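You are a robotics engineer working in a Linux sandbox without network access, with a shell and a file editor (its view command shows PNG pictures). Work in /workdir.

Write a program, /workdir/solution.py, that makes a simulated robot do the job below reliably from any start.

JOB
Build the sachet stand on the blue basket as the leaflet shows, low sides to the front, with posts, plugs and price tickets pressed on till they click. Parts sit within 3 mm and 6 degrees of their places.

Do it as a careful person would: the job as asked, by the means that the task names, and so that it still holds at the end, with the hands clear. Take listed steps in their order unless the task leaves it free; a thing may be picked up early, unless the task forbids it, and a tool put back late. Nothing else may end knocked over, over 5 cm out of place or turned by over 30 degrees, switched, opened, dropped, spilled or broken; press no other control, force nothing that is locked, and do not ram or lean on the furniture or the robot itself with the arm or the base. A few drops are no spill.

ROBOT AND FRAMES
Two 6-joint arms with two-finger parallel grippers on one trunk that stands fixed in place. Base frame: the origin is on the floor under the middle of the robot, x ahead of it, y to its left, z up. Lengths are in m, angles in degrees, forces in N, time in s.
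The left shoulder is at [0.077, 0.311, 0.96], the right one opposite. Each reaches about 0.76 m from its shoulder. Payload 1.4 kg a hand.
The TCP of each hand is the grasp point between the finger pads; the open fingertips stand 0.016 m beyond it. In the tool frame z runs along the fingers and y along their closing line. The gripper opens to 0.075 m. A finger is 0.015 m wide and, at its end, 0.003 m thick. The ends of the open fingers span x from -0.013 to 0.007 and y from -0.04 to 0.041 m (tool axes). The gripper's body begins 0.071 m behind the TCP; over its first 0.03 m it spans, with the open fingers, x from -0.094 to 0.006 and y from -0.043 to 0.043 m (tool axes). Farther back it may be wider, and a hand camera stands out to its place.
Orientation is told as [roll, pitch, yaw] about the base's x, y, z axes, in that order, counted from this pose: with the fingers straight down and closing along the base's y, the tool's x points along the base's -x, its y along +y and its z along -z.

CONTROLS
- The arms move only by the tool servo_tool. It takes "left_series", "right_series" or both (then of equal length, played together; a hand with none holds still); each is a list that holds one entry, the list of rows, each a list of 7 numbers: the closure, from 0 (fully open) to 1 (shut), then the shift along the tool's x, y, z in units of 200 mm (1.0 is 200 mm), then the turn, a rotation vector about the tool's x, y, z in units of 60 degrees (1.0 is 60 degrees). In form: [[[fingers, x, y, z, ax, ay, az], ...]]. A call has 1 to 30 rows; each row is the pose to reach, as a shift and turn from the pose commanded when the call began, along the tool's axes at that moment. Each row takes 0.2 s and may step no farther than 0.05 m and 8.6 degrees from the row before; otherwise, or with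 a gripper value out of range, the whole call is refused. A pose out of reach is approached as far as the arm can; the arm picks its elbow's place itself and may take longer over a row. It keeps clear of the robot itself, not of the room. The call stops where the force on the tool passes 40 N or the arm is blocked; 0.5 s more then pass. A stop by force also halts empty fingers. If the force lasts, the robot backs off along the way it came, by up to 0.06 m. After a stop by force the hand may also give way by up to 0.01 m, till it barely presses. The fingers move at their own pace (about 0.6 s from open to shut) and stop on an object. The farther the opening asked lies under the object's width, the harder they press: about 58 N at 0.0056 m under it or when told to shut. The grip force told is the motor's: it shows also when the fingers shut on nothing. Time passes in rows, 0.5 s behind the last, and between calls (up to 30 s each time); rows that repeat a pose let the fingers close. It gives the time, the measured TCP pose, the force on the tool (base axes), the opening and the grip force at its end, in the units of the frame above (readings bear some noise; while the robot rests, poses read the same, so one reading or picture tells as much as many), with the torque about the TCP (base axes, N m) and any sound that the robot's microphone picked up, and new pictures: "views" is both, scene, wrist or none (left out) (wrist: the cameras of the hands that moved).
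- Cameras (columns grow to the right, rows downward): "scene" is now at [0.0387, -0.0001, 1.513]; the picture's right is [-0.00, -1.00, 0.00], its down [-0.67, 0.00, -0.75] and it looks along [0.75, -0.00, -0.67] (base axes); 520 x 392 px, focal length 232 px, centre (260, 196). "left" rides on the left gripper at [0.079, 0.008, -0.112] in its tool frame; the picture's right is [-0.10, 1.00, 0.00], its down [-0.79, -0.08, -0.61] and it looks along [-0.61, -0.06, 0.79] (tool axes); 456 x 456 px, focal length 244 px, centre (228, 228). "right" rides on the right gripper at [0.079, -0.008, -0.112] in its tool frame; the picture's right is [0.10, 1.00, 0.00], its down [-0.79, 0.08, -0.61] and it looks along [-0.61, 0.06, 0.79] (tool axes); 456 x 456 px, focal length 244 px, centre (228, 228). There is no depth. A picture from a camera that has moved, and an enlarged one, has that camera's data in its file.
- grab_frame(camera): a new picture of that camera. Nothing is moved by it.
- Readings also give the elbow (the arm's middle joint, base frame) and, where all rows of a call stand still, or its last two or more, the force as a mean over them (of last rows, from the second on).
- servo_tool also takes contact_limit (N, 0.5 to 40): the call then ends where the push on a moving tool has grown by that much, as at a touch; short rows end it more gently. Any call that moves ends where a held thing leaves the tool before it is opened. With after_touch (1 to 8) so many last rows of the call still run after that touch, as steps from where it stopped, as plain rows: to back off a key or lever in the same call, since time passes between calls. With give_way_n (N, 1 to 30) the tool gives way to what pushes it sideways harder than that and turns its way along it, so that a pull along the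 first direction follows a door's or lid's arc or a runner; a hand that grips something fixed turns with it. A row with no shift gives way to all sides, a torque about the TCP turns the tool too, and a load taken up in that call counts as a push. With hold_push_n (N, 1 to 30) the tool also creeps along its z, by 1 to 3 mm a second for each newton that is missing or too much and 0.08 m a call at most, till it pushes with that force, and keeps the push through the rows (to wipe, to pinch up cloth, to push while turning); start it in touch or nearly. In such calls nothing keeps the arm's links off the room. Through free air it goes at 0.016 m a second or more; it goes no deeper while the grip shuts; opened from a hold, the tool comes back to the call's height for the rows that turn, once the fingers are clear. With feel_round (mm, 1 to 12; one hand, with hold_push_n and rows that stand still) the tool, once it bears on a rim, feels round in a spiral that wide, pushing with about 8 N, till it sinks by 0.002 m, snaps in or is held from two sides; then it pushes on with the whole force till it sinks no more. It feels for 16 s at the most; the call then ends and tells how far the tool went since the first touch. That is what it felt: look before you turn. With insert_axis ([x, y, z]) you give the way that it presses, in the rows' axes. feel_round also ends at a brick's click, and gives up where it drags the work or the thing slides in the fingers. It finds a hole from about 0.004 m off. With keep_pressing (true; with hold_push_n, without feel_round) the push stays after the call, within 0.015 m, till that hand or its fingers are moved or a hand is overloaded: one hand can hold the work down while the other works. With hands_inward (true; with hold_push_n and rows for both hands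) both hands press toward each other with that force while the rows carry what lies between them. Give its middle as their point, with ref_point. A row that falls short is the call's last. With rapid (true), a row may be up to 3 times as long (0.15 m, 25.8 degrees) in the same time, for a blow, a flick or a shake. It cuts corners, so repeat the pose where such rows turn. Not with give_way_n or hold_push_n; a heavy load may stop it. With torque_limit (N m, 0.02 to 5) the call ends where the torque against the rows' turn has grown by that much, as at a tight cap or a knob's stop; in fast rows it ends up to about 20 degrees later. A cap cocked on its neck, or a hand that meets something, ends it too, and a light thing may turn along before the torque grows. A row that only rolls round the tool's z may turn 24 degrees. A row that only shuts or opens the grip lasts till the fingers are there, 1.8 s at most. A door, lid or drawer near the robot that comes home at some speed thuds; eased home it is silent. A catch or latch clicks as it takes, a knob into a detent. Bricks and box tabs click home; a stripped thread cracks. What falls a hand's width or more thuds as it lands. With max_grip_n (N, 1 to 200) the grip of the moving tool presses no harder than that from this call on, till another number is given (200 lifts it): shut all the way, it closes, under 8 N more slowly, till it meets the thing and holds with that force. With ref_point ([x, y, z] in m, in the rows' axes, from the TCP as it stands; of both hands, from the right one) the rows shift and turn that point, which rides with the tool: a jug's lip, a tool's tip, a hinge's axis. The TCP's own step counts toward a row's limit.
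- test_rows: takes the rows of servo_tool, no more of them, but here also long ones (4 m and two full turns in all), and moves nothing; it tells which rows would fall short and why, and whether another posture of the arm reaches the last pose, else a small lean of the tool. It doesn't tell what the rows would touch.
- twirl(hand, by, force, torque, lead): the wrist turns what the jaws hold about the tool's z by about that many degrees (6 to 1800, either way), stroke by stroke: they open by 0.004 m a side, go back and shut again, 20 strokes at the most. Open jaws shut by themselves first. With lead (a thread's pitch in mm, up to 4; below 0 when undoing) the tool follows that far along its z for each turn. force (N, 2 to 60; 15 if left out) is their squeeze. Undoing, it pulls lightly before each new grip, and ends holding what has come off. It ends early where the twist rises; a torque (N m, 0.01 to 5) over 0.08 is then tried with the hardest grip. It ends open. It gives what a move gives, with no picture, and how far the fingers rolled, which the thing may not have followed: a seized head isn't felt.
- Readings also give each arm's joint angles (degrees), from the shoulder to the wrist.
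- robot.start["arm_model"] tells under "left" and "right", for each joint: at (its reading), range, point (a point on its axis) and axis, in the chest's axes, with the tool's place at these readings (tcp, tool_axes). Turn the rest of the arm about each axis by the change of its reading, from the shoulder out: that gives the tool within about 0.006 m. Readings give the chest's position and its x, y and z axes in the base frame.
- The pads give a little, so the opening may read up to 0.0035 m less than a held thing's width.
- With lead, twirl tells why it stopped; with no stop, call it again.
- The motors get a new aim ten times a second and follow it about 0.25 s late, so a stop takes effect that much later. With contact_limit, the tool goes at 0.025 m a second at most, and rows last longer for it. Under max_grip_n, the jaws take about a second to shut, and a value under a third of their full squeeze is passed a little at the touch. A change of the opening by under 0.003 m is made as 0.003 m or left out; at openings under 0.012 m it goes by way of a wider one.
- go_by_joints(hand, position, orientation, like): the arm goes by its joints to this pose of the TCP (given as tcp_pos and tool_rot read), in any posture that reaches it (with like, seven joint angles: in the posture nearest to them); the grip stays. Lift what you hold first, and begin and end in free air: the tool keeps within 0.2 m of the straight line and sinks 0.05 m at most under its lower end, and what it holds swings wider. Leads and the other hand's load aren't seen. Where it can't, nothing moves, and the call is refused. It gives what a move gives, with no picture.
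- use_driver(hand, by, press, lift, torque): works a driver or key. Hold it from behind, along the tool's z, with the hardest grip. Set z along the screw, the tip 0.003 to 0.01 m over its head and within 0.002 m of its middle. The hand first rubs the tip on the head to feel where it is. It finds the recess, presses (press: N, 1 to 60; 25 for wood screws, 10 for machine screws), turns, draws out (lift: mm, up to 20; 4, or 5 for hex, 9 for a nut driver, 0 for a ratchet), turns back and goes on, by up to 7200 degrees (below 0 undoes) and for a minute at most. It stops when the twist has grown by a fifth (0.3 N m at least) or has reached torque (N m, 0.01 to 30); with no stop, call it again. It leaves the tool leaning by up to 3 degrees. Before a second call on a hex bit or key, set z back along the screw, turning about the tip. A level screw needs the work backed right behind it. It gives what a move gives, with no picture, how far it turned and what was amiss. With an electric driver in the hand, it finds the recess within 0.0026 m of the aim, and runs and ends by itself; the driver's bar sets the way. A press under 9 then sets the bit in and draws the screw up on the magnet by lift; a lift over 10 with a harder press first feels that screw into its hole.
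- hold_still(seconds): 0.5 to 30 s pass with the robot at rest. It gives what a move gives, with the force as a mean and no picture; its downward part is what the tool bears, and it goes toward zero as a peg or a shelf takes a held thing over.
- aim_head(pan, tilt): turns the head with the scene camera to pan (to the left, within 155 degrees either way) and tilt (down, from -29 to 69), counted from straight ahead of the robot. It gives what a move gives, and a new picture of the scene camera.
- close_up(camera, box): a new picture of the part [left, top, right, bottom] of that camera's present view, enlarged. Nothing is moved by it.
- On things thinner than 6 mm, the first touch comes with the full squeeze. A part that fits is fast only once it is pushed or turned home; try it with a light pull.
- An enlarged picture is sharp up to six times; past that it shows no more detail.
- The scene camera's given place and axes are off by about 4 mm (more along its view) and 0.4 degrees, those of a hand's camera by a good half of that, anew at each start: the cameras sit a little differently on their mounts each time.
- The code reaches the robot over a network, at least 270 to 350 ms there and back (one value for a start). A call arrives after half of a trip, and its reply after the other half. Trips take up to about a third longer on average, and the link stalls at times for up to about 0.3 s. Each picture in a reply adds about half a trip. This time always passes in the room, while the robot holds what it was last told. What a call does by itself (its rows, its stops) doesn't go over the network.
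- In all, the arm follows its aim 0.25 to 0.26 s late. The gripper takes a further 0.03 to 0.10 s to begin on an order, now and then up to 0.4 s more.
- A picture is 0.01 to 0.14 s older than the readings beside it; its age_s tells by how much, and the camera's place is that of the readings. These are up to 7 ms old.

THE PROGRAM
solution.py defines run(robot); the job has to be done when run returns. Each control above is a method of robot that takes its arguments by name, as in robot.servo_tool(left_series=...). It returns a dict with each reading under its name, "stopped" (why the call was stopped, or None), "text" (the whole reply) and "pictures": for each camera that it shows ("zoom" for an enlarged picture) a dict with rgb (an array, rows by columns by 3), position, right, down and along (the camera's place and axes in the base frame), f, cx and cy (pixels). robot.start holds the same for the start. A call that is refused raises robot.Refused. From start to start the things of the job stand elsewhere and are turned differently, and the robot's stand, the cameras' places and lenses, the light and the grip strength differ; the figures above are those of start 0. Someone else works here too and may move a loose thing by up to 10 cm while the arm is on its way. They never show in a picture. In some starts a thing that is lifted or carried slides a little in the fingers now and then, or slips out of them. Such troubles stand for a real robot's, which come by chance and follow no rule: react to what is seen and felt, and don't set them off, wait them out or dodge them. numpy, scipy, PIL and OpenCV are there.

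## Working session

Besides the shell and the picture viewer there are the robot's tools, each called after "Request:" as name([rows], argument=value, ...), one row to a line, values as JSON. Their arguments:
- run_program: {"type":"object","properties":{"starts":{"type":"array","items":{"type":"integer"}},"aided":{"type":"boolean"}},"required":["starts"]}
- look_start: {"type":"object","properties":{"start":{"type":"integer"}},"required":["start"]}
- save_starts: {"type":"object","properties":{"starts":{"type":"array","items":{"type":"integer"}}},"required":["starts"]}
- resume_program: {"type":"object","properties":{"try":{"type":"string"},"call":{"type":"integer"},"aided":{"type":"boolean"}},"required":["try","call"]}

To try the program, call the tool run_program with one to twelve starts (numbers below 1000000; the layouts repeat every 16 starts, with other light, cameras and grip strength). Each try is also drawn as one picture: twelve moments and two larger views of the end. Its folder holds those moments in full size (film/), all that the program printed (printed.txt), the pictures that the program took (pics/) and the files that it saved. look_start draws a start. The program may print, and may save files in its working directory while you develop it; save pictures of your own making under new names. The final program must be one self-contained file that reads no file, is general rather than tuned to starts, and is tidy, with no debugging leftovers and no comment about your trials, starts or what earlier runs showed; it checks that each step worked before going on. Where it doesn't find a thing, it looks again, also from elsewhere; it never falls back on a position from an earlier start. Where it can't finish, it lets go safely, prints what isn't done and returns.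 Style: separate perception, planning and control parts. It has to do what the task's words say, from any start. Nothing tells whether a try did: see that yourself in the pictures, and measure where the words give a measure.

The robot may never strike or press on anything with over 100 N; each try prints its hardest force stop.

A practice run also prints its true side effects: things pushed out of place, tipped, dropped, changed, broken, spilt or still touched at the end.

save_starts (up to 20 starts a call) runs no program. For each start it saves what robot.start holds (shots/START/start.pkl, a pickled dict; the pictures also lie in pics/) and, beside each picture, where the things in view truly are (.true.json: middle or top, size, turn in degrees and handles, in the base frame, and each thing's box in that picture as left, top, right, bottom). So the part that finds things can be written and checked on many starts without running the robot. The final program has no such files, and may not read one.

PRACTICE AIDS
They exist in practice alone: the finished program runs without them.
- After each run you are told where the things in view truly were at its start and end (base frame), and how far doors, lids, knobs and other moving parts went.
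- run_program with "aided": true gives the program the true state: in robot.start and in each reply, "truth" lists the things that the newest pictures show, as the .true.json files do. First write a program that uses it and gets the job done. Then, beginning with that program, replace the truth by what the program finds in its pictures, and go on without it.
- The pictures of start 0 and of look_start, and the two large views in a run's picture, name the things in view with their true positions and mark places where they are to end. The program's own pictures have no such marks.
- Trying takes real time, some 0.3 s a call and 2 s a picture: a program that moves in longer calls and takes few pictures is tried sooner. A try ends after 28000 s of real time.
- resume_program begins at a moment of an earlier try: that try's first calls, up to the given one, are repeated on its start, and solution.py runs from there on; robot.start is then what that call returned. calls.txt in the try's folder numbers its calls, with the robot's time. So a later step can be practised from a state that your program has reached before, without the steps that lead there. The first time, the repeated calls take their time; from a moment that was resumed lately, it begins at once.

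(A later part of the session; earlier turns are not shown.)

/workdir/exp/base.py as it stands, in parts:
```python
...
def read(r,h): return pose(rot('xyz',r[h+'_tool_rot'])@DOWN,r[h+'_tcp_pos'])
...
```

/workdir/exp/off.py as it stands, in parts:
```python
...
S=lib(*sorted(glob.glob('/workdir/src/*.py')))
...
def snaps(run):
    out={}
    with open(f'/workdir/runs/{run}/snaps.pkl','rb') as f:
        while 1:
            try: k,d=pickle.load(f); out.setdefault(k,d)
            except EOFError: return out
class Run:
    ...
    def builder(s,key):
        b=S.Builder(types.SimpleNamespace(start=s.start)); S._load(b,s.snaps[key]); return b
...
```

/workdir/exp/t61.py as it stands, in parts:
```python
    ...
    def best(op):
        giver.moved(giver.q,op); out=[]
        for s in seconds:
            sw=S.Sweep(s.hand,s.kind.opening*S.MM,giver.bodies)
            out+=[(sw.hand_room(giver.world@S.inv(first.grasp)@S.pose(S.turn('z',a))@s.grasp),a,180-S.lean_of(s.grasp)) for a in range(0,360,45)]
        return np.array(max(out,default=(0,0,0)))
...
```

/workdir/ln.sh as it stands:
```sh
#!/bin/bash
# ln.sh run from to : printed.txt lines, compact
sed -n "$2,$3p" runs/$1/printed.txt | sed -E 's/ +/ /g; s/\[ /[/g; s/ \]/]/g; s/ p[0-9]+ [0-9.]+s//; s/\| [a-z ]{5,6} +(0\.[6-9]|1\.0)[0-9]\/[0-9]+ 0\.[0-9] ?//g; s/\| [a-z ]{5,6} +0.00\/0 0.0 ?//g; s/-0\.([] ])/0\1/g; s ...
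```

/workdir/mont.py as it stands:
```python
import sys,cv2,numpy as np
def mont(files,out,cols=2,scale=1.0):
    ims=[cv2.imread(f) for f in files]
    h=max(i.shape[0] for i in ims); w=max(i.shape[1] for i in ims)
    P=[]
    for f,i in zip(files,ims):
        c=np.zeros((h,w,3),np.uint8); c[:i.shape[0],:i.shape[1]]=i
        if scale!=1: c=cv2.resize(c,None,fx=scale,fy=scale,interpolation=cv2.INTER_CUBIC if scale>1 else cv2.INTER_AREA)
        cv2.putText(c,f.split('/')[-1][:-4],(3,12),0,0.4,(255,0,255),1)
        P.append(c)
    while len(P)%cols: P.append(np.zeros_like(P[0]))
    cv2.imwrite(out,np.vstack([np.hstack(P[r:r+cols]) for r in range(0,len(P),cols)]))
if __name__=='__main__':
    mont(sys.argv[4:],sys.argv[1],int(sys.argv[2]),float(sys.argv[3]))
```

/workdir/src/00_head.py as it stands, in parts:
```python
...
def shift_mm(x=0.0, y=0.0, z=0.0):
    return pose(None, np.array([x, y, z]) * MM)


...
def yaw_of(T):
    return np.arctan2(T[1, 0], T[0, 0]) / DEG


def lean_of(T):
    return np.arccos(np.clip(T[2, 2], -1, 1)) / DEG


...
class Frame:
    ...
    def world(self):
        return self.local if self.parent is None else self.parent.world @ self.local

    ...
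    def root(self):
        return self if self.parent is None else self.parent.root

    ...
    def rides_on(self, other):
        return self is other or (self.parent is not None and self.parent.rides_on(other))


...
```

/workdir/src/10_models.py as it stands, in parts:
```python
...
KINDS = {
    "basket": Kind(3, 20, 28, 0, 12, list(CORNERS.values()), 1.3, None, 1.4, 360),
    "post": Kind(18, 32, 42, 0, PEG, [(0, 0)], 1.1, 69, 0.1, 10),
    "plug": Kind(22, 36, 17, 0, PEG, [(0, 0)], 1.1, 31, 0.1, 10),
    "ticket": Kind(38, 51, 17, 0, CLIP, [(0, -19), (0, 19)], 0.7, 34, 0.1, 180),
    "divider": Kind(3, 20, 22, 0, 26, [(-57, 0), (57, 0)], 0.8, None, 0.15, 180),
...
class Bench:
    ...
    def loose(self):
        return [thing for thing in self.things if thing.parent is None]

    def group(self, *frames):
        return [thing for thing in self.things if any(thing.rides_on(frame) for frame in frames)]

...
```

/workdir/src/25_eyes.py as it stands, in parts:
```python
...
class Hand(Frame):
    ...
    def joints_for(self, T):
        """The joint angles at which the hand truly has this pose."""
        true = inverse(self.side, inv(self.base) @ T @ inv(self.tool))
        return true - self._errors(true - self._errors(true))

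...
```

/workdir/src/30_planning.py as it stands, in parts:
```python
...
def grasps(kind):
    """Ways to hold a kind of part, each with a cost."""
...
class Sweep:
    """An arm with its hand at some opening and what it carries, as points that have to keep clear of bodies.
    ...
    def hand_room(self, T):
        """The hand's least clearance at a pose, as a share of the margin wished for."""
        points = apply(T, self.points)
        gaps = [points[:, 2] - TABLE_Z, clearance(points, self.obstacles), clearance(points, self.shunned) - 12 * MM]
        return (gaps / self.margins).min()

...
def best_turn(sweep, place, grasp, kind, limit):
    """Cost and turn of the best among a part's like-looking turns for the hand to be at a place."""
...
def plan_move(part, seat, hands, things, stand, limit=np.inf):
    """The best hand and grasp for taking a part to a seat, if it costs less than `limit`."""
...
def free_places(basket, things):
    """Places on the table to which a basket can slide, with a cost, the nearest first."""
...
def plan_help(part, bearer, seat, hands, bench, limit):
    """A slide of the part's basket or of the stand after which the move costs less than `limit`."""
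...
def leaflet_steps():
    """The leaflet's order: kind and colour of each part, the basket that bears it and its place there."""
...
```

```bash
cd /workdir && ./ln.sh 023_start29 44 135
```

```text
 fit025 c65 0.97/469 | right [3.6 0.4 -2.2][0.1 0.2 0] 
 settle 1 [0.7 0.6 -0.2] [-0.3 0 0]
 fit026 c68 0.92/500 | right [0.3 0.5 -0.3][-0.1 0 0] | plug r 1.00/24 1.3
 settle 4 [0.8 -0.5 -0.1] [0.1 0.2 0.1]
 width 0.0019
 fit027 c74 0.91/492 | right [-0.2 0 -0.2][0.1 0 0] | grip [0 0 0.1][0.1 -0.8 0.4] 0.81/32
 fit028 c79 0.97/893 | right [-0.7 -0.1 0.7][-0.1 0.1 0] | green 0.95/121 1.1 | grip [-0.2 -0.1 -0.1][0 0.7 0] 0.98/100
 fit029 c82 0.88/226 | right [4.6 2.5 3.2][-0.1 0.2 -0.6] | grip [0.2 0.1 -0.2][0.1 -0.8 0] 0.69/61
 fit030 c85 0.96/796 | right [-1.2 -2.2 -0.3][0.1 -0.1 0.1] | grip [0 0 0.1][0 0 0] 0.85/62
 seen c85 [-7.1 -2.8 33.8] [0.3 0.2 0.1] F 
 settle 8 [0.5 0.4 -1.5] [-0.1 -0.3 -0.1]
 settle c93 [2.1 0.5 28] [-0.3 0 0.1] F [4.7 1.6 0.9]
 shift c94 [3.8 1.4 28.3] [-0.7 -0.2 0.1] F [4.7 1.9 4.9]
 shift c95 [4.9 2 28.5] [-1.1 -0.4 0.1] F [-0.2 -0.3 2.4]
 shift c96 [6.2 3.1 28.6] [-1.3 -0.6 0.1] F [2.9 1.3 4.5]
 fit031 c100 0.98/752 | right [1.2 0.4 3.4][-0.1 0.1 -0.1] | blue b 0.99/160 7.2 | grip [-0.3 0 0.2][0.1 1 0] 0.89/62
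 seen c100 [-4.7 -1.1 33.3] [0.9 -0.2 -0.9] F 
 settle 9 [1.5 0.4 1.5] [0.2 0.1 -0.1]
 settle c109 [1.8 0.2 31] [0.1 0.2 -0.1] F [2.9 1.0 0.1]
 shift c110 [5.7 2.8 36.3] [-1 -0.5 -0.1] F [2.0 1.2 1.1]
 shift c111 [9.8 5.8 39.4] [-2 -1.2 0] F [3.3 2.8 0.0]
 shift c112 [12.7 7.3 38.8] [-2.5 -1.5 -0.1] F [2.3 2.7 0.0]
 fit032 c116 0.93/778 | right [-0.2 0.7 -0.3][-0.1 0 0] | blue b 0.77/191 7.9 | grip [0.4 0 0.3][-0.1 -1.7 0] 0.89/61
 seen c116 [-12.4 -2.5 27.6] [-0.4 0.5 0] F 
 settle 12 [-9.6 -4.8 0.2] [-0.2 -0.1 0.3]
 settle c128 [-6.9 -5 29.7] [-0.1 -0.3 -0.1] F [-4.0 -1.3 -0.6]
 shift c129 [-4.5 -4 31.1] [-0.6 -0.5 -0.1] F [-2.0 -0.6 1.1]
 shift c130 [0.3 -1.4 43.3] [-2.1 -1.5 -0.1] F [-2.2 -1.2 0.2]
 shift c131 [1.2 -0.9 43.9] [-2.4 -1.7 -0.1] F [2.1 2.1 0.0]
 fit033 c135 0.97/777 | right [-0.6 -0.4 0.2][0 0 0] | grip [-1.2 0 -0.8][0.2 1.4 0.2] 0.81/58
 seen c135 [-13.1 -7.7 23] [2 0.1 -0.2] F 
 settle 13 [-7.8 -3.6 -8.2] [0.2 0.6 -0.3]
 settle c148 [-7.2 -3.1 21.3] [0.6 0.4 0.1] F [-2.7 -1.3 -0.7]
 shift c149 [-5.6 -1.9 19.7] [0 0 0.2] F [3.2 1.6 5.7]
 shift c150 [-2.1 -1.1 15.5] [-0.9 -0.1 0.4] F [2.7 1.0 6.9]
 shift c151 [3.1 1 11.7] [-2.2 -0.4 0.6] F [3.0 1.0 5.6]
 width 0.0022
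 fingers c152 [3.1 1 11.7] [-2.2 -0.4 0.6] F [2.2 1.7 5.9]
the white divider sticks on its way in; looking again
 fit034 c159 1.00/114 | blue b 1.00/114 2.0
 fit036 c161 0.95/98 | green 0.95/98 1.9
 fit038 c162 0.99/318 | post r 0.99/318 1.0
 fit042 c162 0.98/2506 | scene camera [0 0 0][0 0 0] 
 survey: missing []
=== step 1 white divider call 162 time 490.0 cpu 38
 fit043 c166 0.81/201 | right [2 -0.1 1.5][0 0.3 -0.1] | blue b 0.99/81 1.9 | red ba 1.00/28 1.0 | green 1.00/12 1.0 | header 0.82/17 1.5 | grip [-1.4 -0.1 -0.4][-0.3 2.2 1.1] 0.46/63
 fit044 c166 0.81/200 | right [1.3 0 2.1][-0.1 0.3 -0.1] | blue b 0.99/79 1.2 | grip [-7.9 -0.7 9.7][3.2 -3.1 3.2] 0.48/65
 fit045 c166 0.81/193 | right [1.3 0 2.1][-0.1 0.3 -0.1] | blue b 0.99/79 1.2 | grip [-7.1 -0.4 6.5][2.7 -3.6 2.6] 0.43/58
 fit046 c169 0.96/739 | right [-3.2 -1 -3.1][0.2 -0.2 0.1] | blue b 0.99/176 2.0 | red ba 1.00/88 1.0 | green 0.97/29 1.1 | grip [-0.6 0 -0.1][0.1 1.6 -0.2] 0.67/63
 fit047 c169 0.97/740 | right [-3.1 -1.1 -3.3][0.2 -0.3 0.1] | blue b 0.99/177 1.8 | red ba 1.00/88 1.0 | green 1.00/29 1.0 | grip [-0.5 0.2 4.2][0.2 9.9 -0.5] 0.75/63
 fit048 c169 0.97/744 | right [-3.1 -1.1 -3.3][0.2 -0.3 0.1] | blue b 0.99/176 1.8 | red ba 1.00/88 1.0 | green 0.97/29 1.0 | grip [-0.6 0.2 0.5][0.4 13 -1.2] 0.82/68
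 seen c169 [-8.8 -3 40.4] [1.5 0.4 0] F 
 settle 10 [2 0.1 5.5] [0 -0.5 0.2]
 settle c179 [3.8 0.3 35] [-0.5 -0.1 -0.1] F [-2.8 -1.2 0.3]
 shift c180 [0.7 -1.6 20.4] [0.1 0.2 -0.2] F [2.9 1.7 0.5]
 shift c181 [3.3 -0.2 16.5] [-0.7 -0.2 -0.1] F [-5.8 -3.5 4.0]
 shift c182 [6.7 1.8 16.4] [-1.4 -0.5 0] F [-1.2 0.5 4.9]
 shift c183 [13.6 4.6 16.2] [-2.8 -0.9 0.1] F [-6.5 -3.3 6.5]
 width 0.0019
 fingers c184 [13.6 4.6 16.2] [-2.8 -0.9 0.1] F [-6.5 -3.7 6.3]
the white divider sticks on its way in; looking again
 fit049 c191 1.00/114 | blue b 1.00/114 11.4
 fit051 c193 0.96/98 | green 0.96/98 1.9
 fit053 c194 0.99/318 | post r 0.99/318 1.0
 fit055 c194 0.95/137 | divide 0.95/137 1.1
 fit057 c194 0.98/2501 | scene camera [0 0 0][0 0 0] 
 survey: missing []
=== step 1 white divider call 194 time 585.3 cpu 44
 fit058 c198 0.80/204 | right [3.1 0.8 2.5][-0.2 0.2 -0.1] | blue b 0.99/95 1.8 | green 1.00/10 1.1 | header 0.86/14 1.6 | grip [-0.3 -0.1 -0.4][0.6 1.2 0.1] 0.41/63
 fit059 c198 0.83/208 | right [2.5 0.6 3.1][-0.3 0.2 -0.2] | blue b 1.00/94 1.0 | grip [-2.6 -1.5 0.5][3.7 -3.9 3.8] 0.51/68
 fit060 c198 0.90/207 | right [2.5 0.6 3.1][-0.3 0.2 -0.2] | blue b 1.00/95 1.0 | grip [-1.1 0.5 4.4][0.2 16 -0.8] 0.73/66
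 fit061 c203 0.96/722 | right [-3.6 0.8 0.7][0.5 -0.3 -0.3] | grip [-0.2 0.1 -0.5][0.2 -0.6 -0.2] 0.70/67
 seen c203 [-5.6 -0.8 34.6] [-0.6 1.1 -0.2] F 
 settle 2 [-0.3 0.2 -0.1] [0 0 -0.2]
 settle c205 [1.1 0 29.4] [0 0.2 0.1] F [-6.1 -3.4 1.3]
 shift c206 [0.8 -0.3 24.2] [0.1 0.3 0] F [-5.3 -3.1 2.5]
 shift c207 [3.4 1.1 24.9] [-0.5 -0.2 0.1] F [-4.2 -2.9 1.7]
 shift c208 [4.3 1.7 25.3] [-0.7 -0.4 0] F [-5.5 -3.0 3.0]
 fit062 c212 0.94/710 | right [-0.1 -0.1 0][0.1 0.1 0] | grip [0.6 0 -0.9][0.2 1.2 -0.2] 0.58/69
 fit063 c212 0.95/738 | right [-0.2 0 0][0.2 0.1 0] | grip [-2.7 0.3 -0.9][2.4 4 -4.2] 0.74/100
 fit064 c212 0.95/712 | right [-0.2 0 -0.1][0.1 0.1 0] | grip [-0.4 -1 0.5][1 5.9 -2.7] 0.69/75
 seen c212 [-2 0.6 32.7] [1 0 -0.1] F 
 settle 3 [0 -0.2 -0.7] [0 -0.2 0.1]
```

```bash
cd /workdir && sed -n 41,43p runs/023_start29/printed.txt | cut -c1-150; cat exp/jl.py; ./py exp/jl.py 023_start29 right 82 132 | cut -c1-200
```

```text
     shift c58 [0. 0. 0.] [-0. -0.  0.] F [0.8, 0.5, -2.7]
=== step 1 white divider call 58 time 158.7 cpu 29
   hold right white divider tilt 44 hd 0 [-3.  0. 48.] w 3 q [ -5.  38. 107.  -2. -20. -20.]
from tools import *
import sys
S=lib(*sorted(glob.glob('src/[012]*.py')))
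np.set_printoptions(suppress=True,precision=2,linewidth=200,floatmode='fixed',sign=' ')
def joints(run,h):
    st,L=pickle.load(open(f'runs/{run}/log.pkl','rb')); C=S.read_pose(st,h); out=[]
    for i,(n,kw,r) in enumerate(L):
        if n=='go_by_joints' and kw['hand']==h:
            C=S.pose(S.Rotation.from_euler('xyz',kw['orientation'],degrees=True).as_matrix()@S.FINGERS_DOWN,kw['position']); P=[C]
        elif n=='servo_tool' and h+'_series' in kw:
            P=[C@S.from_vector(np.array(w[1:])*np.repeat([.2,60*S.DEG],3)) for w in kw[h+'_series'][0]]; C=P[-1]
            if r['stopped']: C=S.read_pose(r,h)
        elif n=='hold_still': P=[C]
        else: continue
        out.append((i+1,np.array([S.inverse(h,T) for T in P])/S.DEG,S.inverse(h,S.read_pose(r,h))/S.DEG,r))
    return out
if __name__=='__main__':
    J=joints(sys.argv[1],sys.argv[2]); a,b=map(int,sys.argv[3:5]); q0=None
    for i,c,q,r in J:
        if a<=i<=b:
            if q0 is None: q0=q; print(q0)
            print(i,len(c),'cmd',c[-1]-q0,'q',q-q0,'lead',c[-1]-q,r[sys.argv[2]+'_force'])
[ 27.29  70.77  35.29  38.27  20.83  26.71]
83 8 cmd [-0.25  1.17 -0.36 -0.21 -0.08  0.57] q [ 0.00  0.00  0.00  0.00  0.00  0.00] lead [-0.25  1.17 -0.36 -0.21 -0.08  0.57] [-2.5, -0.9, 2.7]
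86 27 cmd [ -0.45   7.11 -11.29   5.00  -0.25   0.03] q [ -0.15   6.39 -10.61   4.73   0.28   0.15] lead [-0.30  0.71 -0.69  0.27 -0.53 -0.11] [-4.3, -1.7, 0.7]
87 5 cmd [ -0.47   6.47 -11.29   4.94  -0.55  -0.48] q [ -0.22   7.05 -11.11   4.85  -0.08  -0.11] lead [-0.25 -0.58 -0.19  0.09 -0.47 -0.37] [3.2, 3.1, -0.4]
88 6 cmd [  0.02   5.26 -11.29   5.04  -0.24  -0.50] q [ -0.06   5.43 -10.36   4.75  -0.11  -0.26] lead [ 0.08 -0.17 -0.94  0.28 -0.13 -0.24] [-2.4, -1.5, -1.2]
89 6 cmd [ -0.02   5.63 -11.29   4.78  -0.13  -0.18] q [ -0.08   5.90 -12.07   5.62  -0.14  -0.26] lead [ 0.07 -0.28  0.78 -0.83  0.01  0.08] [-0.9, -1.7, 0.6]
90 10 cmd [-0.09  4.25 -7.81  2.40 -0.15 -0.16] q [-0.07  4.85 -6.73  1.59 -0.10 -0.24] lead [-0.02 -0.60 -1.09  0.81 -0.05  0.07] [6.5, 3.5, -1.3]
91 1 cmd [-0.07  4.88 -6.67  1.54 -0.10 -0.24] q [-0.15  4.89 -7.09  1.97  0.00 -0.20] lead [ 0.08 -0.01  0.42 -0.42 -0.10 -0.04] [-11.1, -6.1, 0.3]
92 12 cmd [ -0.18   5.55 -11.29   5.23  -0.17  -0.03] q [ -0.14   5.69 -12.85   6.47   0.04  -0.21] lead [-0.04 -0.14  1.56 -1.23 -0.21  0.17] [2.1, 1.5, 0.0]
93 12 cmd [ 0.02  4.18 -7.42  1.92 -0.24  0.06] q [-0.00  4.85 -8.27  2.68 -0.03 -0.19] lead [ 0.02 -0.67  0.85 -0.76 -0.20  0.25] [4.7, 1.6, 0.9]
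94 8 cmd [ 0.03  5.33 -6.00  0.42 -0.23  0.06] q [ 0.02  4.98 -8.21  2.15 -0.00 -0.23] lead [ 0.01  0.36  2.21 -1.73 -0.23  0.29] [4.7, 1.9, 4.9]
95 7 cmd [ 0.04  5.48 -6.43  0.11 -0.23  0.06] q [ 0.04  4.41 -6.90  0.95  0.04 -0.23] lead [-0.00  1.07  0.47 -0.84 -0.27  0.30] [-0.2, -0.3, 2.4]
96 4 cmd [ 0.04  5.53 -5.85 -0.51 -0.23  0.07] q [ 0.03  4.61 -7.18  0.75 -0.02 -0.19] lead [ 0.01  0.92  1.32 -1.26 -0.20  0.26] [2.9, 1.3, 4.5]
97 6 cmd [-0.04  4.29 -7.29  0.66  0.02 -0.21] q [-0.06  4.92 -7.89  0.85  0.09 -0.23] lead [ 0.01 -0.63  0.60 -0.20 -0.07  0.02] [4.5, 2.4, 0.5]
98 8 cmd [ 0.23  2.92 -8.95  4.16 -0.32  0.40] q [ 0.03  4.25 -9.14  4.14 -0.04  0.13] lead [ 0.20 -1.32  0.18  0.02 -0.27  0.27] [2.5, 0.6, -2.5]
101 12 cmd [ -0.38   6.39 -11.29   2.98  -0.34  -1.22] q [ -0.19   6.91 -13.63   4.71   0.05  -0.50] lead [-0.20 -0.52  2.34 -1.73 -0.39 -0.71] [-4.8, -1.7, 0.3]
102 15 cmd [-0.24  4.14 -7.47  0.68 -0.37 -1.68] q [-0.18  4.02 -6.01 -0.74 -0.22 -1.14] lead [-0.06  0.12 -1.46  1.43 -0.15 -0.54] [2.0, 1.1, -0.4]
103 7 cmd [-0.40  4.43 -8.81  2.32 -0.39 -1.32] q [-0.18  4.28 -8.57  2.34 -0.09 -1.15] lead [-0.22  0.15 -0.24 -0.02 -0.30 -0.18] [-5.2, -2.6, -0.6]
104 4 cmd [-0.41  4.75 -8.16  1.45 -0.40 -1.32] q [-0.20  4.56 -8.15  1.99 -0.11 -1.11] lead [-0.20  0.19 -0.01 -0.54 -0.29 -0.21] [0.7, 2.3, 0.4]
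105 9 cmd [ -0.41   6.02 -11.10   3.47  -0.41  -1.32] q [-0.21  4.62 -9.31  2.62 -0.09 -1.13] lead [-0.20  1.41 -1.80  0.85 -0.31 -0.19] [-5.3, -2.6, -0.3]
106 9 cmd [-0.43  4.72 -7.91  1.30 -0.48 -1.24] q [-0.16  5.20 -8.72  1.71 -0.03 -1.07] lead [-0.27 -0.49  0.81 -0.42 -0.45 -0.16] [5.4, 3.1, 1.5]
107 5 cmd [-0.40  4.47 -9.41  2.37 -0.47 -1.23] q [-0.21  5.24 -9.98  2.56 -0.08 -1.10] lead [-0.19 -0.77  0.57 -0.19 -0.39 -0.13] [2.1, 1.9, -0.6]
108 7 cmd [-0.43  3.63 -7.33  1.26 -0.57 -1.13] q [-0.22  5.04 -8.42  1.77 -0.13 -1.12] lead [-0.21 -1.42  1.09 -0.51 -0.45 -0.01] [5.8, 3.6, -0.7]
109 11 cmd [ -0.36   5.93 -11.24   3.56  -0.53  -1.13] q [ -0.20   7.18 -14.00   5.16   0.02  -1.12] lead [-0.16 -1.25  2.75 -1.61 -0.55 -0.01] [2.9, 1.0, 0.1]
110 10 cmd [ -0.35   5.78 -11.20   2.26  -0.53  -1.13] q [ -0.19   6.38 -12.96   3.72  -0.01  -1.05] lead [-0.15 -0.59  1.76 -1.46 -0.51 -0.07] [2.0, 1.2, 1.1]
111 7 cmd [ -0.34   5.21 -10.91   1.54  -0.53  -1.13] q [ -0.20   5.61 -11.51   1.77  -0.13  -1.04] lead [-0.14 -0.40  0.60 -0.23 -0.39 -0.09] [3.3, 2.8, 0.0]
112 5 cmd [ -0.34   4.96 -10.16   0.46  -0.52  -1.12] q [ -0.18   6.46 -12.81   1.63  -0.08  -1.04] lead [-0.15 -1.50  2.64 -1.17 -0.45 -0.09] [2.3, 2.7, 0.0]
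113 6 cmd [ -0.10   5.44 -11.29   0.66  -0.02  -1.03] q [ -0.11   6.92 -13.52   1.70   0.03  -0.99] lead [ 0.01 -1.48  2.23 -1.04 -0.05 -0.04] [2.1, 1.6, 1.8]
114 10 cmd [-0.17  3.24 -8.74  3.51 -0.42 -1.19] q [-0.19  4.31 -8.14  3.29 -0.36 -1.17] lead [ 0.02 -1.07 -0.60  0.22 -0.06 -0.03] [6.6, 4.0, -1.9]
117 30 cmd [ -0.64   6.11 -11.29   4.82  -1.02  -1.51] q [ -0.26   6.54 -12.39   5.27  -0.43  -1.16] lead [-0.38 -0.44  1.10 -0.45 -0.59 -0.35] [3.2, 2.8, 1.4]
118 10 cmd [ -1.01   5.68 -11.29   4.85  -1.41  -1.75] q [ -0.72   6.03 -12.19   5.41  -0.76  -1.64] lead [-0.29 -0.34  0.89 -0.56 -0.65 -0.11] [-2.3, -1.1, -0.1]
119 30 cmd [ -1.16   6.17 -11.29   4.96  -1.69  -1.33] q [ -0.85   5.53 -10.49   4.43  -1.03  -1.51] lead [-0.31  0.64 -0.81  0.52 -0.66  0.18] [1.1, 1.3, -0.6]
120 1 cmd [ -1.16   6.17 -11.29   4.96  -1.69  -1.33] q [ -0.85   5.53 -10.49   4.43  -1.03  -1.51] lead [-0.31  0.64 -0.81  0.52 -0.66  0.18] [1.0, -0.4, 0.3]
121 30 cmd [ -1.18   6.03 -11.29   5.05  -1.73  -1.27] q [ -0.85   5.54 -10.55   4.49  -1.03  -1.51] lead [-0.32  0.49 -0.74  0.56 -0.70  0.25] [0.4, -0.6, 1.7]
122 30 cmd [ -1.20   5.99 -11.29   5.13  -1.77  -1.19] q [ -0.90   5.43 -10.90   4.82  -1.04  -1.51] lead [-0.30  0.55 -0.40  0.32 -0.72  0.32] [-4.3, -1.9, -0.3]
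123 30 cmd [ -1.01   6.16 -11.29   5.04  -1.83  -1.12] q [ -0.84   5.96 -11.05   4.89  -1.09  -1.55] lead [-0.17  0.20 -0.24  0.16 -0.74  0.43] [-1.4, -0.7, 0.2]
124 1 cmd [ -0.77   5.95 -11.04   4.88  -1.05  -1.57] q [ -0.74   5.80 -11.31   5.15  -0.94  -1.53] lead [-0.03  0.16  0.27 -0.27 -0.10 -0.04] [-4.0, -2.1, 0.5]
125 30 cmd [ -1.03   6.12 -11.29   5.23  -1.91  -0.95] q [ -0.90   6.04 -12.27   5.75  -1.41  -1.53] lead [-0.13  0.08  0.97 -0.51 -0.50  0.58] [-0.8, -0.4, 0.4]
126 30 cmd [ -1.10   6.15 -11.29   4.94  -1.92  -0.92] q [ -0.93   5.95 -11.47   5.25  -1.46  -1.18] lead [-0.17  0.20  0.18 -0.31 -0.46  0.25] [-2.9, -0.8, -0.3]
127 30 cmd [ -1.19   6.11 -11.29   5.14  -1.97  -1.15] q [ -0.93   5.36 -11.05   5.00  -1.35  -1.17] lead [-0.26  0.75 -0.24  0.15 -0.62  0.02] [-5.0, -2.4, -0.1]
128 30 cmd [ -1.25   6.36 -11.29   4.80  -2.01  -1.34] q [ -0.99   7.20 -14.35   6.54  -1.43  -1.19] lead [-0.26 -0.84  3.06 -1.74 -0.58 -0.15] [-4.0, -1.3, -0.6]
129 11 cmd [ -1.23   5.67 -11.29   3.50  -2.01  -1.34] q [ -1.00   7.62 -15.37   6.55  -1.41  -1.18] lead [-0.23 -1.95  4.08 -3.05 -0.60 -0.16] [-2.0, -0.6, 1.1]
130 12 cmd [ -1.23   4.53 -11.29   3.37  -2.00  -1.33] q [ -1.06   5.06 -12.10   4.10  -1.55  -1.18] lead [-0.16 -0.53  0.80 -0.73 -0.45 -0.16] [-2.2, -1.2, 0.2]
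131 6 cmd [ -1.22   3.89 -10.42   2.59  -2.00  -1.33] q [ -0.99   4.61 -11.17   3.29  -1.49  -1.18] lead [-0.23 -0.73  0.75 -0.70 -0.51 -0.16] [2.1, 2.1, 0.0]
132 5 cmd [ -0.93   4.38 -11.26   3.16  -1.43  -1.17] q [ -0.96   4.57 -10.30   2.80  -1.55  -1.18] lead [ 0.03 -0.18 -0.95  0.36  0.11  0.01] [3.7, 2.6, -0.5]
```

```bash
cd /workdir && cat > exp/t62.py <<'E'
from off import *
steps=list(S.leaflet_steps())
R=Run(sys.argv[1]); n=int(sys.argv[2]); b=R.builder('step%d'%n); kind,colour,bearer,at=steps[n]
part=min([t for t in b.bench.things if (t.kind,t.colour)==(kind,colour) and not t.rides_on(b.bench.stand)],key=lambda p:p.world[1,3])
B=b.bench.baskets[bearer]; seat=B.world@S.shift_mm(*at); K=S.KINDS[kind]
print([(t.name,np.round(t.world[:2,3],3).tolist(),round(S.yaw_of(t.world))) for t in b.bench.loose()])
others=[t for t in b.bench.things if t is not part]
for h in b.hands:
    sw=S.Sweep(h,K.opening*S.MM,others)
    for c,g in S.grasps(kind):
        a,Sa=S.best_turn(S.Sweep(h,K.opening*S.MM,others,shunned=b.bench.stand),part.world,g,K,np.inf); p,Sp=S.best_turn(sw,seat,g,K,np.inf)
        if a<np.inf or p<np.inf: print(h.side,'tilt %.0f take %.1f put %.1f'%(180-S.lean_of(g),a,p),h.joints_for(seat@Sp@g)/S.DEG,'room %.2f %.2f'%(sw.hand_room(part.world@Sa@g),sw.hand_room(seat@Sp@g)))
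plan=S.plan_move(part,seat,b.hands,b.bench.things,b.bench.stand); print(plan.cost)
print([(round(c,1),np.round((T-B.root.world)[:2,3]*1e3).tolist()) for c,T in S.free_places(B.root,b.bench.things)])
sl=S.plan_help(part,B,S.shift_mm(*at),b.hands,b.bench,plan.cost); print(sl.cost, sl.goal is not None and (sl.goal-B.root.world)[:2,3]*1e3)
E
./py exp/t62.py 023_start29 1
cat > exp/t63.py <<'E'
from off import *
import collections
D=collections.defaultdict(list); steps=list(S.leaflet_steps())
for d in sorted(glob.glob('runs/019*')+glob.glob('runs/023*')):
    sn=snaps(os.path.basename(d)); best={}
    for k,s in sn.items():
        if not k.startswith('fit'): continue
        for hi,(v,c,g,a) in enumerate(s['hands']):
            if a['load'][0]: best[s['b']['done']]=v['q'][2]/S.DEG
    for n,e in best.items(): D[n].append(round(e))
for n in D: print(n,steps[n][0],sorted(D[n])[:12])
E
./py exp/t63.py
```

```text
[('blue basket', [0.64, -0.044], -4), ('red basket', [0.711, 0.222], 18), ('green basket', [0.701, -0.357], 3), ('header rack', [0.763, -0.065], 1), ('post rack', [0.47, 0.156], 24), ('ticket rack', [0.492, -0.039], -20), ('divider rack', [0.53, -0.262], 25), ('plug rack', [0.469, -0.393], 79)]
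right tilt 20 take 0.0 put inf [24.39 83.62 13.62 67.79  9.33 29.54] room 2.33 2.33
right tilt 24 take 0.1 put inf [24.94 83.73 13.62 64.15 11.32 29.42] room 2.33 2.33
right tilt 28 take 0.1 put inf [25.49 83.96 13.62 60.38 13.33 29.16] room 2.33 2.33
right tilt 32 take 0.1 put inf [26.06 84.32 13.62 56.44 15.35 28.78] room 2.33 2.33
right tilt 36 take 0.2 put inf [26.63 84.83 13.62 52.33 17.39 28.24] room 2.33 2.33
right tilt 40 take 0.2 put inf [27.2  81.67 21.42 44.03 19.41 27.55] room 2.33 2.21
right tilt 44 take 0.3 put 2.3 [27.78 72.73 41.43 29.25 21.42 26.69] room 2.33 1.39
right tilt 48 take 0.3 put 4.1 [28.35 68.64 51.87 19.11 23.39 25.66] room 1.83 0.57
right tilt 52 take 0.4 put inf [28.92 66.02 59.68 10.04 25.32 24.43] room 1.22 -0.23
right tilt 56 take 1.1 put inf [29.47 64.34 65.98  1.44 27.17 23.  ] room 0.91 -0.42
right tilt 60 take 3.9 put inf [30.   63.39 71.18 -6.91 28.94 21.37] room 0.55 -0.37
3.7406241052269156
[(np.float64(3.6), [-15.0, 0.0]), (np.float64(3.6), [15.0, 0.0]), (np.float64(3.8), [0.0, -20.0]), (np.float64(3.8), [0.0, 20.0]), (np.float64(4.0), [-15.0, -20.0]), (np.float64(4.0), [-15.0, 20.0]), (np.float64(4.0), [15.0, -20.0]), (np.float64(4.0), [15.0, 20.0]), (np.float64(4.2), [-30.0, 0.0]), (np.float64(4.4), [-30.0, 20.0]), (np.float64(4.6), [0.0, -40.0]), (np.float64(4.6), [0.0, 40.0]), (np.float64(4.7), [-15.0, -40.0]), (np.float64(4.7), [15.0, -40.0]), (np.float64(4.7), [15.0, 40.0]), (np.float64(5.5), [15.0, -60.0]), (np.float64(6.3), [15.0, -80.0])]
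inf False
0 ticket [49, 50, 51, 51, 51, 52, 52, 53, 53, 53, 53, 53]
1 divider [49, 50, 51, 51, 52, 52, 53, 54, 54, 54, 54, 55]
2 post [54, 55, 58, 58, 59, 59, 60, 60, 61, 61, 61, 61]
3 post [61, 85, 86, 88, 89, 90, 94, 94, 94, 96, 97, 99]
4 post [47, 48, 50, 52, 53, 55, 55, 55, 56, 56, 56, 57]
5 post [51, 54, 56, 56, 56, 57, 59, 59, 61, 61, 62, 62]
6 basket [42, 44, 52, 52, 53, 53, 54, 56, 57, 58, 59, 60]
7 ticket [48, 51, 52, 55, 58, 58, 58, 59, 59, 60, 60, 62]
8 divider [36, 44, 47, 47, 47, 47, 50, 51, 51, 52, 52, 53]
9 post [47, 53, 55, 57, 57, 57, 58, 59, 60, 60, 61, 62]
10 post [63, 87, 88, 90, 93, 93, 94, 95, 96, 97, 100, 101]
11 post [48, 50, 50, 50, 51, 53, 53, 54, 54, 54, 55, 55]
12 post [51, 57, 58, 60, 60, 61, 61, 61, 61, 62, 62, 62]
13 basket [41, 47, 47, 52, 52, 54, 54, 54, 54, 54, 55, 55]
14 ticket [54, 56, 56, 58, 59, 60, 63, 63, 64, 65, 65, 66]
15 divider [37, 38, 38, 39, 41, 42, 44, 44, 45, 47, 47, 49]
16 header [36, 49, 51, 51, 55, 56, 59, 61, 61, 62, 62, 63]
17 plug [39, 40, 45, 45, 47, 48, 50, 50, 53, 53, 53, 55]
18 plug [54, 60, 60, 60, 61, 62, 62, 64, 65, 65, 65, 65]
```

```bash
cd /workdir && ./ln.sh 023_start36 494 520; echo; ./ln.sh 023_start33 398 419; echo; ./ln.sh 023_start29 340 349
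```

```text
 fingers c712 [0 0 0] [0 0 0] F [-2.8 0.6 1.9]
 fingers c717 [0 0 0] [0 0 0] F [0.1 -0.7 -2.1]
 fit156 c720 0.88/896 | left [0.7 -1.2 1.9][-0.1 0 0.2] | blue b 0.89/669 8.4 | post r 0.53/64 0.1 | ticket 0.97/119 1.5 
 seen c720 [0 0 0] [0 0 0] F 
=== step 17 white plug call 720 time 1716.7 cpu 145
 hold right white plug tilt 44 hd 0 [-7 0 32] w 22 q [-17 32 125 -24 -1 1]
 fit157 c726 0.94/169 | right [0.8 1.1 0.7][-0.4 0.1 0.5] 
 settle 2 [-1.3 0.9 -0.9] [0 0.3 0.3]
 fit158 c730 0.94/175 | right [0 0.3 -0.4][-0.1 0 0] 
 settle 2 [-0.9 0.6 -1.2] [-0.1 -0.1 -0.3]
 width 0.0204
 fit159 c734 0.89/164 | right [0.1 -0.4 0][0.1 0 0] | grip [-0.4 0 -0.2][0 0 0] 0.36/11
 fit160 c740 0.90/461 | right [0.1 0.2 0.3][0 -0.1 -0.1] | grip [0.7 0.1 -0.6][-0.4 -1.3 0] 0.65/109
 fit161 c740 0.92/459 | right [0.1 0.3 0.4][0 -0.1 -0.1] | grip [1.1 0.1 -1.2][-0.3 -2.3 0] 0.68/107
 fit162 c740 0.92/459 | right [0.1 0.3 0.4][0.1 -0.1 -0.1] | grip [1.1 0.1 -1.1][-0.4 -2.5 0] 0.68/107
 fit163 c744 0.92/224 | right [4.4 1.8 1.1][-0.2 0.8 0.2] | blue b 0.94/186 2.3 | grip [-0.1 -0.1 0.5][-0.1 -2.9 0.3] 0.77/26
 seen c744 [-3.8 1.2 38.1] [-1.3 -1.9 0.3] F 
 fit164 c748 0.85/686 | right [4.4 1.4 -0.8][0 0.5 0.1] | blue b 0.87/534 3.2 | post r 1.00/24 2.9 | grip [0.2 0 -0.7][0.3 4.2 -0.3] 0.74/128
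 seen c748 [-5.7 -3 13.7] [3.8 3.5 0.2] F 
 settle 7 [-0.4 -0.9 -0.9] [0.1 0.1 0.1]
 settle c755 [-0.4 -0.9 15.5] [0 0 -0.1] F [-3.9 -3.1 -2.7]
 shift c756 [-0.1 -0.3 8] [0.2 0.1 -0.1] F [6.8 4.6 2.9]
 shift c757 [1.6 0.8 7.7] [-0.3 -0.3 0] F [5.3 3.7 3.4]
 shift c758 [2.9 2.3 7.8] [-1 -0.7 -0.1] F [5.2 4.0 3.7]
 width 0.0204
 fingers c759 [2.9 2.3 7.8] [-1 -0.7 -0.1] F [5.2 3.8 3.2]
the white plug sticks on its way in; looking again

 fit116 c587 0.87/452 | right [-0.1 0.5 0.8][0 0 -0.1] 
 settle 1 [-0.6 -0.5 -1.3] [0.2 0 -0.2]
 fit117 c590 0.80/386 | right [-0.4 0.2 0][0 -0.1 0] | post r 0.35/31 0.2 
 settle 1 [0.2 0.2 1.6] [0.1 0 0.2]
 width 0.037
 fit118 c593 0.79/368 | right [0.2 0.4 0][0 0 0] | post r 0.22/32 0.5 | grip [-0.5 0.1 0.9][-0.2 0.6 0.1] 0.88/57
 fit119 c599 0.90/949 | right [0.3 0.6 0][-0.1 0.1 0] | post r 0.92/85 1.0 | grip [0.1 0.1 -0.5][0.9 0.7 0.5] 0.97/242
 fit120 c602 0.91/196 | right [-0.1 -0.3 -0.4][0 0.1 0] | grip [0.1 0 -0.1][-0.1 0.9 0.2] 0.94/52
 seen c602 [-0.6 0.1 40.8] [1.2 -0.3 0.3] F 
 fit121 c606 0.94/698 | right [0.2 -0.4 0.8][0.2 0.1 -0.1] | grip [0.3 0 -0.4][0.1 -0.3 -0.1] 0.95/175
 seen c606 [0.7 -1.8 25.5] [-0.5 0.3 -0.1] F 
 settle 3 [-0.3 0.6 -1.3] [0 0.3 -0.2]
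 settle c609 [-0.5 0.6 16.2] [0.3 0.2 0.1] F [-1.8 -0.3 -2.4]
 shift c610 [2.9 2 14] [-0.5 -0.1 0.2] F [-0.1 0.5 2.6]
 shift c611 [5.8 2.9 14.3] [-1.4 -0.4 0.1] F [1.1 0.2 3.3]
 shift c612 [5.6 2.5 8.5] [-1.2 -0.3 0] F [0.4 0.6 1.6]
 shift c613 [6.2 2.9 0.4] [-1.1 -0.3 0.1] F [1.1 0.7 1.1]
 fit122 c614 0.97/297 | right [-0.2 0.3 0.2][0 -0.1 0.1] | grip [0 0 0][0 0.1 0] 0.91/47
 seen c614 [5.4 3.3 0.3] [-1.1 -0.5 0.2] F 
 width 0.037
 fingers c615 [5.4 3.3 0.3] [-1.1 -0.5 0.2] F [0.6 0.8 2.0]
the green ticket went down beside its place; looking again

=== step 6 red basket call 488 time 1283.6 cpu 83
 hold left red basket tilt 56 hd 0 [-4 95 38] w 3 q [-3 58 82 -16 -18 -12]
 fit128 c491 0.57/69 | left [13.9 -2.2 0.9][0.4 1.7 0.5] | red ba 0.57/69 0.8
 fit129 c491 0.48/79 | left [15 -5.3 -6][1.6 2.7 0.8] | red ba 0.48/79 4.2
 fit130 c491 0.44/87 | left [17.8 -8.1 -5.3][1.7 0.3 0.8] | red ba 0.44/87 11.9
 settle 2 [-0.3 1 0.7] [-0.3 -0.3 0]
 fit131 c495 0.10/92 | left [-0.1 -0.4 -0.1][0 0 0] | red ba 0.10/92 0.3
 fit132 c495 0.31/90 | left [12.6 0.6 -0.9][-0.1 1.5 0] | red ba 0.31/90 4.7
 fit133 c495 0.30/91 | left [12.5 0.8 1.7][-0.2 1.2 -0.1] | red ba 0.30/91 2.3
the red basket is not where it was; looking again
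```

```bash
cd /workdir && cat > exp/t64.py <<'E'
import re,glob,sys,collections
import numpy as np
rows=[];big=[]
for f in sorted(sum((glob.glob('runs/%s*/printed.txt'%r) for r in sys.argv[2:]),[])):
    L=open(f).read().split('\n'); step=''; groups=collections.OrderedDict()
    for i,l in enumerate(L):
        if l.startswith('=== step'): step=' '.join(l.split()[2:5])
        m=re.match(r'\s+fit(\d+) c(\d+) p\d+ [\d.]+s ([\d.]+)/(\d+) \| (left|right) \[([^\]]*)\]\[([^\]]*)\]',l)
        if m and step: groups.setdefault(m.group(2),[]).append((float(m.group(3)),int(m.group(4)),np.linalg.norm(np.array(m.group(6).split(),float)),m.group(1),step,i))
    for c,g in groups.items():
        a=g[-1] if g[-1][0]>g[0][0]+.02 else g[0]
        nxt=L[g[-1][5]+1]; prev=L[g[0][5]-1].split()[0]
        rows.append((a[0],a[1],round(a[2],1),f[5:16],a[3],a[4],prev,'TROUBLE' if 'again' in nxt else ''))
print(len(rows))
for r in sorted(rows):
    if r[0]<float(sys.argv[1]) or r[2]>9: print(*r)
print('few points',sorted(r[1] for r in rows)[:30])
E
./py exp/t64.py 0.72 019 023
```

```text
3450
0.3 91 12.6 023_start29 133 6 red basket settle TROUBLE
0.52 342 0.5 019_start24 192 16 yellow header width 
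0.53 311 0.6 023_start40 145 16 yellow header settle 
0.57 69 14.1 023_start29 128 6 red basket hold 
0.57 164 2.1 023_start36 142 16 yellow header width 
0.61 227 1.2 019_start24 196 16 yellow header fit195 
0.62 344 0.2 019_start28 126 15 white divider settle 
0.63 340 0.6 023_start40 148 16 yellow header width 
0.64 303 0.8 019_start24 225 18 white plug settle 
0.64 361 0.2 019_start24 189 16 yellow header settle 
0.65 293 2.0 019_start24 186 16 yellow header hold 
0.66 293 0.6 023_start31 139 16 yellow header settle 
0.67 154 0.1 019_start27 141 17 white plug width 
0.67 173 3.2 019_start18 146 17 white plug settle 
0.68 255 1.9 023_start40 142 16 yellow header hold 
0.68 381 0.6 019_start17 125 14 green ticket width 
0.68 413 0.2 019_start17 122 14 green ticket settle 
0.69 297 0.5 019_start17 144 16 yellow header settle 
0.69 320 1.9 023_start30 141 16 yellow header settle 
0.69 349 0.4 019_start18 162 18 white plug settle 
0.7 345 0.7 019_start28 161 16 yellow header settle 
0.7 346 1.1 019_start21 134 16 yellow header width 
0.7 388 2.4 023_start41 141 16 yellow header fingers 
0.71 314 0.1 023_start41 144 16 yellow header settle 
0.71 315 0.4 023_start29 182 11 red post width 
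0.71 356 0.5 019_start24 172 16 yellow header settle 
0.71 358 0.2 019_start22 133 16 yellow header settle 
0.71 418 0.1 019_start18 159 18 white plug fingers 
0.81 261 10.6 023_start33 145 16 yellow header hold 
0.86 212 11.4 019_start17 152 16 yellow header fit151 
0.9 152 13.7 023_start33 149 16 yellow header fit148 
0.9 233 12.1 019_start20 189 17 white plug shift 
0.93 60 13.9 023_start29 144 6 red basket hold 
0.98 291 10.2 023_start30 020 0 blue ticket fit019 
few points [36, 39, 46, 52, 57, 59, 60, 62, 63, 64, 65, 66, 66, 66, 67, 67, 67, 68, 68, 68, 68, 68, 69, 69, 69, 69, 69, 69, 70, 70]
```

```bash
cd /workdir && ./py mont.py /tmp/a.png 2 0.9 runs/023_start40/fit145.jpg runs/023_start36/fit142.jpg runs/023_start29/fit128.jpg runs/023_start33/fit145.jpg; grep -hE "fit145" runs/023_start40/printed.txt | tr -s ' '| cut -c1-250;  grep -hE "fit142" runs/023_start36/printed.txt | tr -s ' '| cut -c1-250; n=$(grep -n "step 16" runs/023_start33/printed.txt | cut -d: -f1); ./ln.sh 023_start33 $n $((n+22))
```

```text
 fit145 c664 p196 0.3s 0.53/311 | left [-0.5 0.1 -0.3][-0.1 0. 0.1] | blue b 0.53/160 0.9 | header 0.53/151 1.4
 fit142 c675 p190 0.2s 0.57/164 | right [ 1.8 -0.5 -0.9][ 0.1 0.4 -0.1] | blue b 0.95/19 0.3 | header 0.27/92 0.4 | grip [-2.4 1.6 1.2][7.3 0.2 4. ] 0.94/53
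=== step 16 yellow header call 699 time 1563.0 cpu 96
 hold right blue pillar tilt 68 hd 0 [-9 0 4] w 18 q [39 45 112 -44 21 13]
 fit142 c704 0.80/407 | right [-0.6 -0.4 -1.1][0.1 0.1 -0.2] | post r 0.14/22 0.4 
 settle 1 [-1.1 0.7 0.3] [0.2 0.1 0.2]
 fit143 c707 0.86/290 | right [0.5 0.3 0.2][0.1 0 0] 
 settle 1 [-0.2 0.4 -0.6] [0 0.2 -0.1]
 width 0.0166
 fit144 c716 0.88/872 | right [-0.2 -0.4 0.5][-0.1 -0.1 0] | blue b 0.88/697 13.0 | header 0.62/8 1.2 | post r 0.10/20 0.2 
 hold left yellow header tilt 70 hd -50 [-6 103 62] w 16 q [-15 79 41 -12 32 16]
 fit145 c724 0.81/261 | left [4.5 -9.4 1.9][1.2 0.6 0] | blue b 0.71/163 1.9 | header 0.97/98 1.7
 settle 4 [-1 -0.1 -0.9] [0.2 0.4 -0.2]
 fit146 c730 0.74/285 | left [2 -3.2 0.3][0.4 0.3 0.1] | blue b 0.67/135 1.2 | header 0.81/150 2.4
 settle 1 [0.6 0.2 -1.4] [-0.3 -0.3 -0.1]
 width 0.0145
 fit147 c733 0.83/291 | left [2 -1.9 -0.2][0.5 0.2 0] | blue b 0.70/128 1.4 | header 0.90/91 1.5 | grip [-1.7 -0.2 -0.1][-0.8 -0.1 -0.2] 0.97/72
 fit148 c738 0.88/723 | left [-0.8 -3.3 1][0.4 0 0.4] | blue b 0.88/571 4.2 | header 0.87/77 4.8 | grip [-0.1 -0.2 1.8][0 -0.9 0.4] 0.93/75
 fit149 c741 0.90/152 | left [-9.6 9.7 -1.4][-1.6 -1.5 -0.8] | blue b 0.86/77 1.1 | grip [-0.5 0.1 1.4][0.2 0.3 -0.5] 0.95/75
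 fit150 c744 0.95/509 | left [0.1 4.4 -0.4][-0.7 -0.2 -0.4] | blue b 0.95/373 1.2 | grip [-0.3 0.1 1.1][0.1 -0.1 0.1] 0.96/136
 seen c744 [2.5 -1.4 23.3] [-0.4 0.3 -0.1] F 
 settle 2 [0.2 -0.6 -0.4] [0.1 -0.3 0.3]
 settle c746 [-0.1 -0.8 16.3] [-0.4 0.1 -0.2] F [6.1 -3.1 0.8]
 shift c747 [0.4 -1 13.9] [-0.4 0.3 -0.1] F [0.8 0.3 1.5]
 shift c748 [0.7 -1.5 9.7] [-0.6 0.4 -0.2] F [0.1 1.0 1.9]
```

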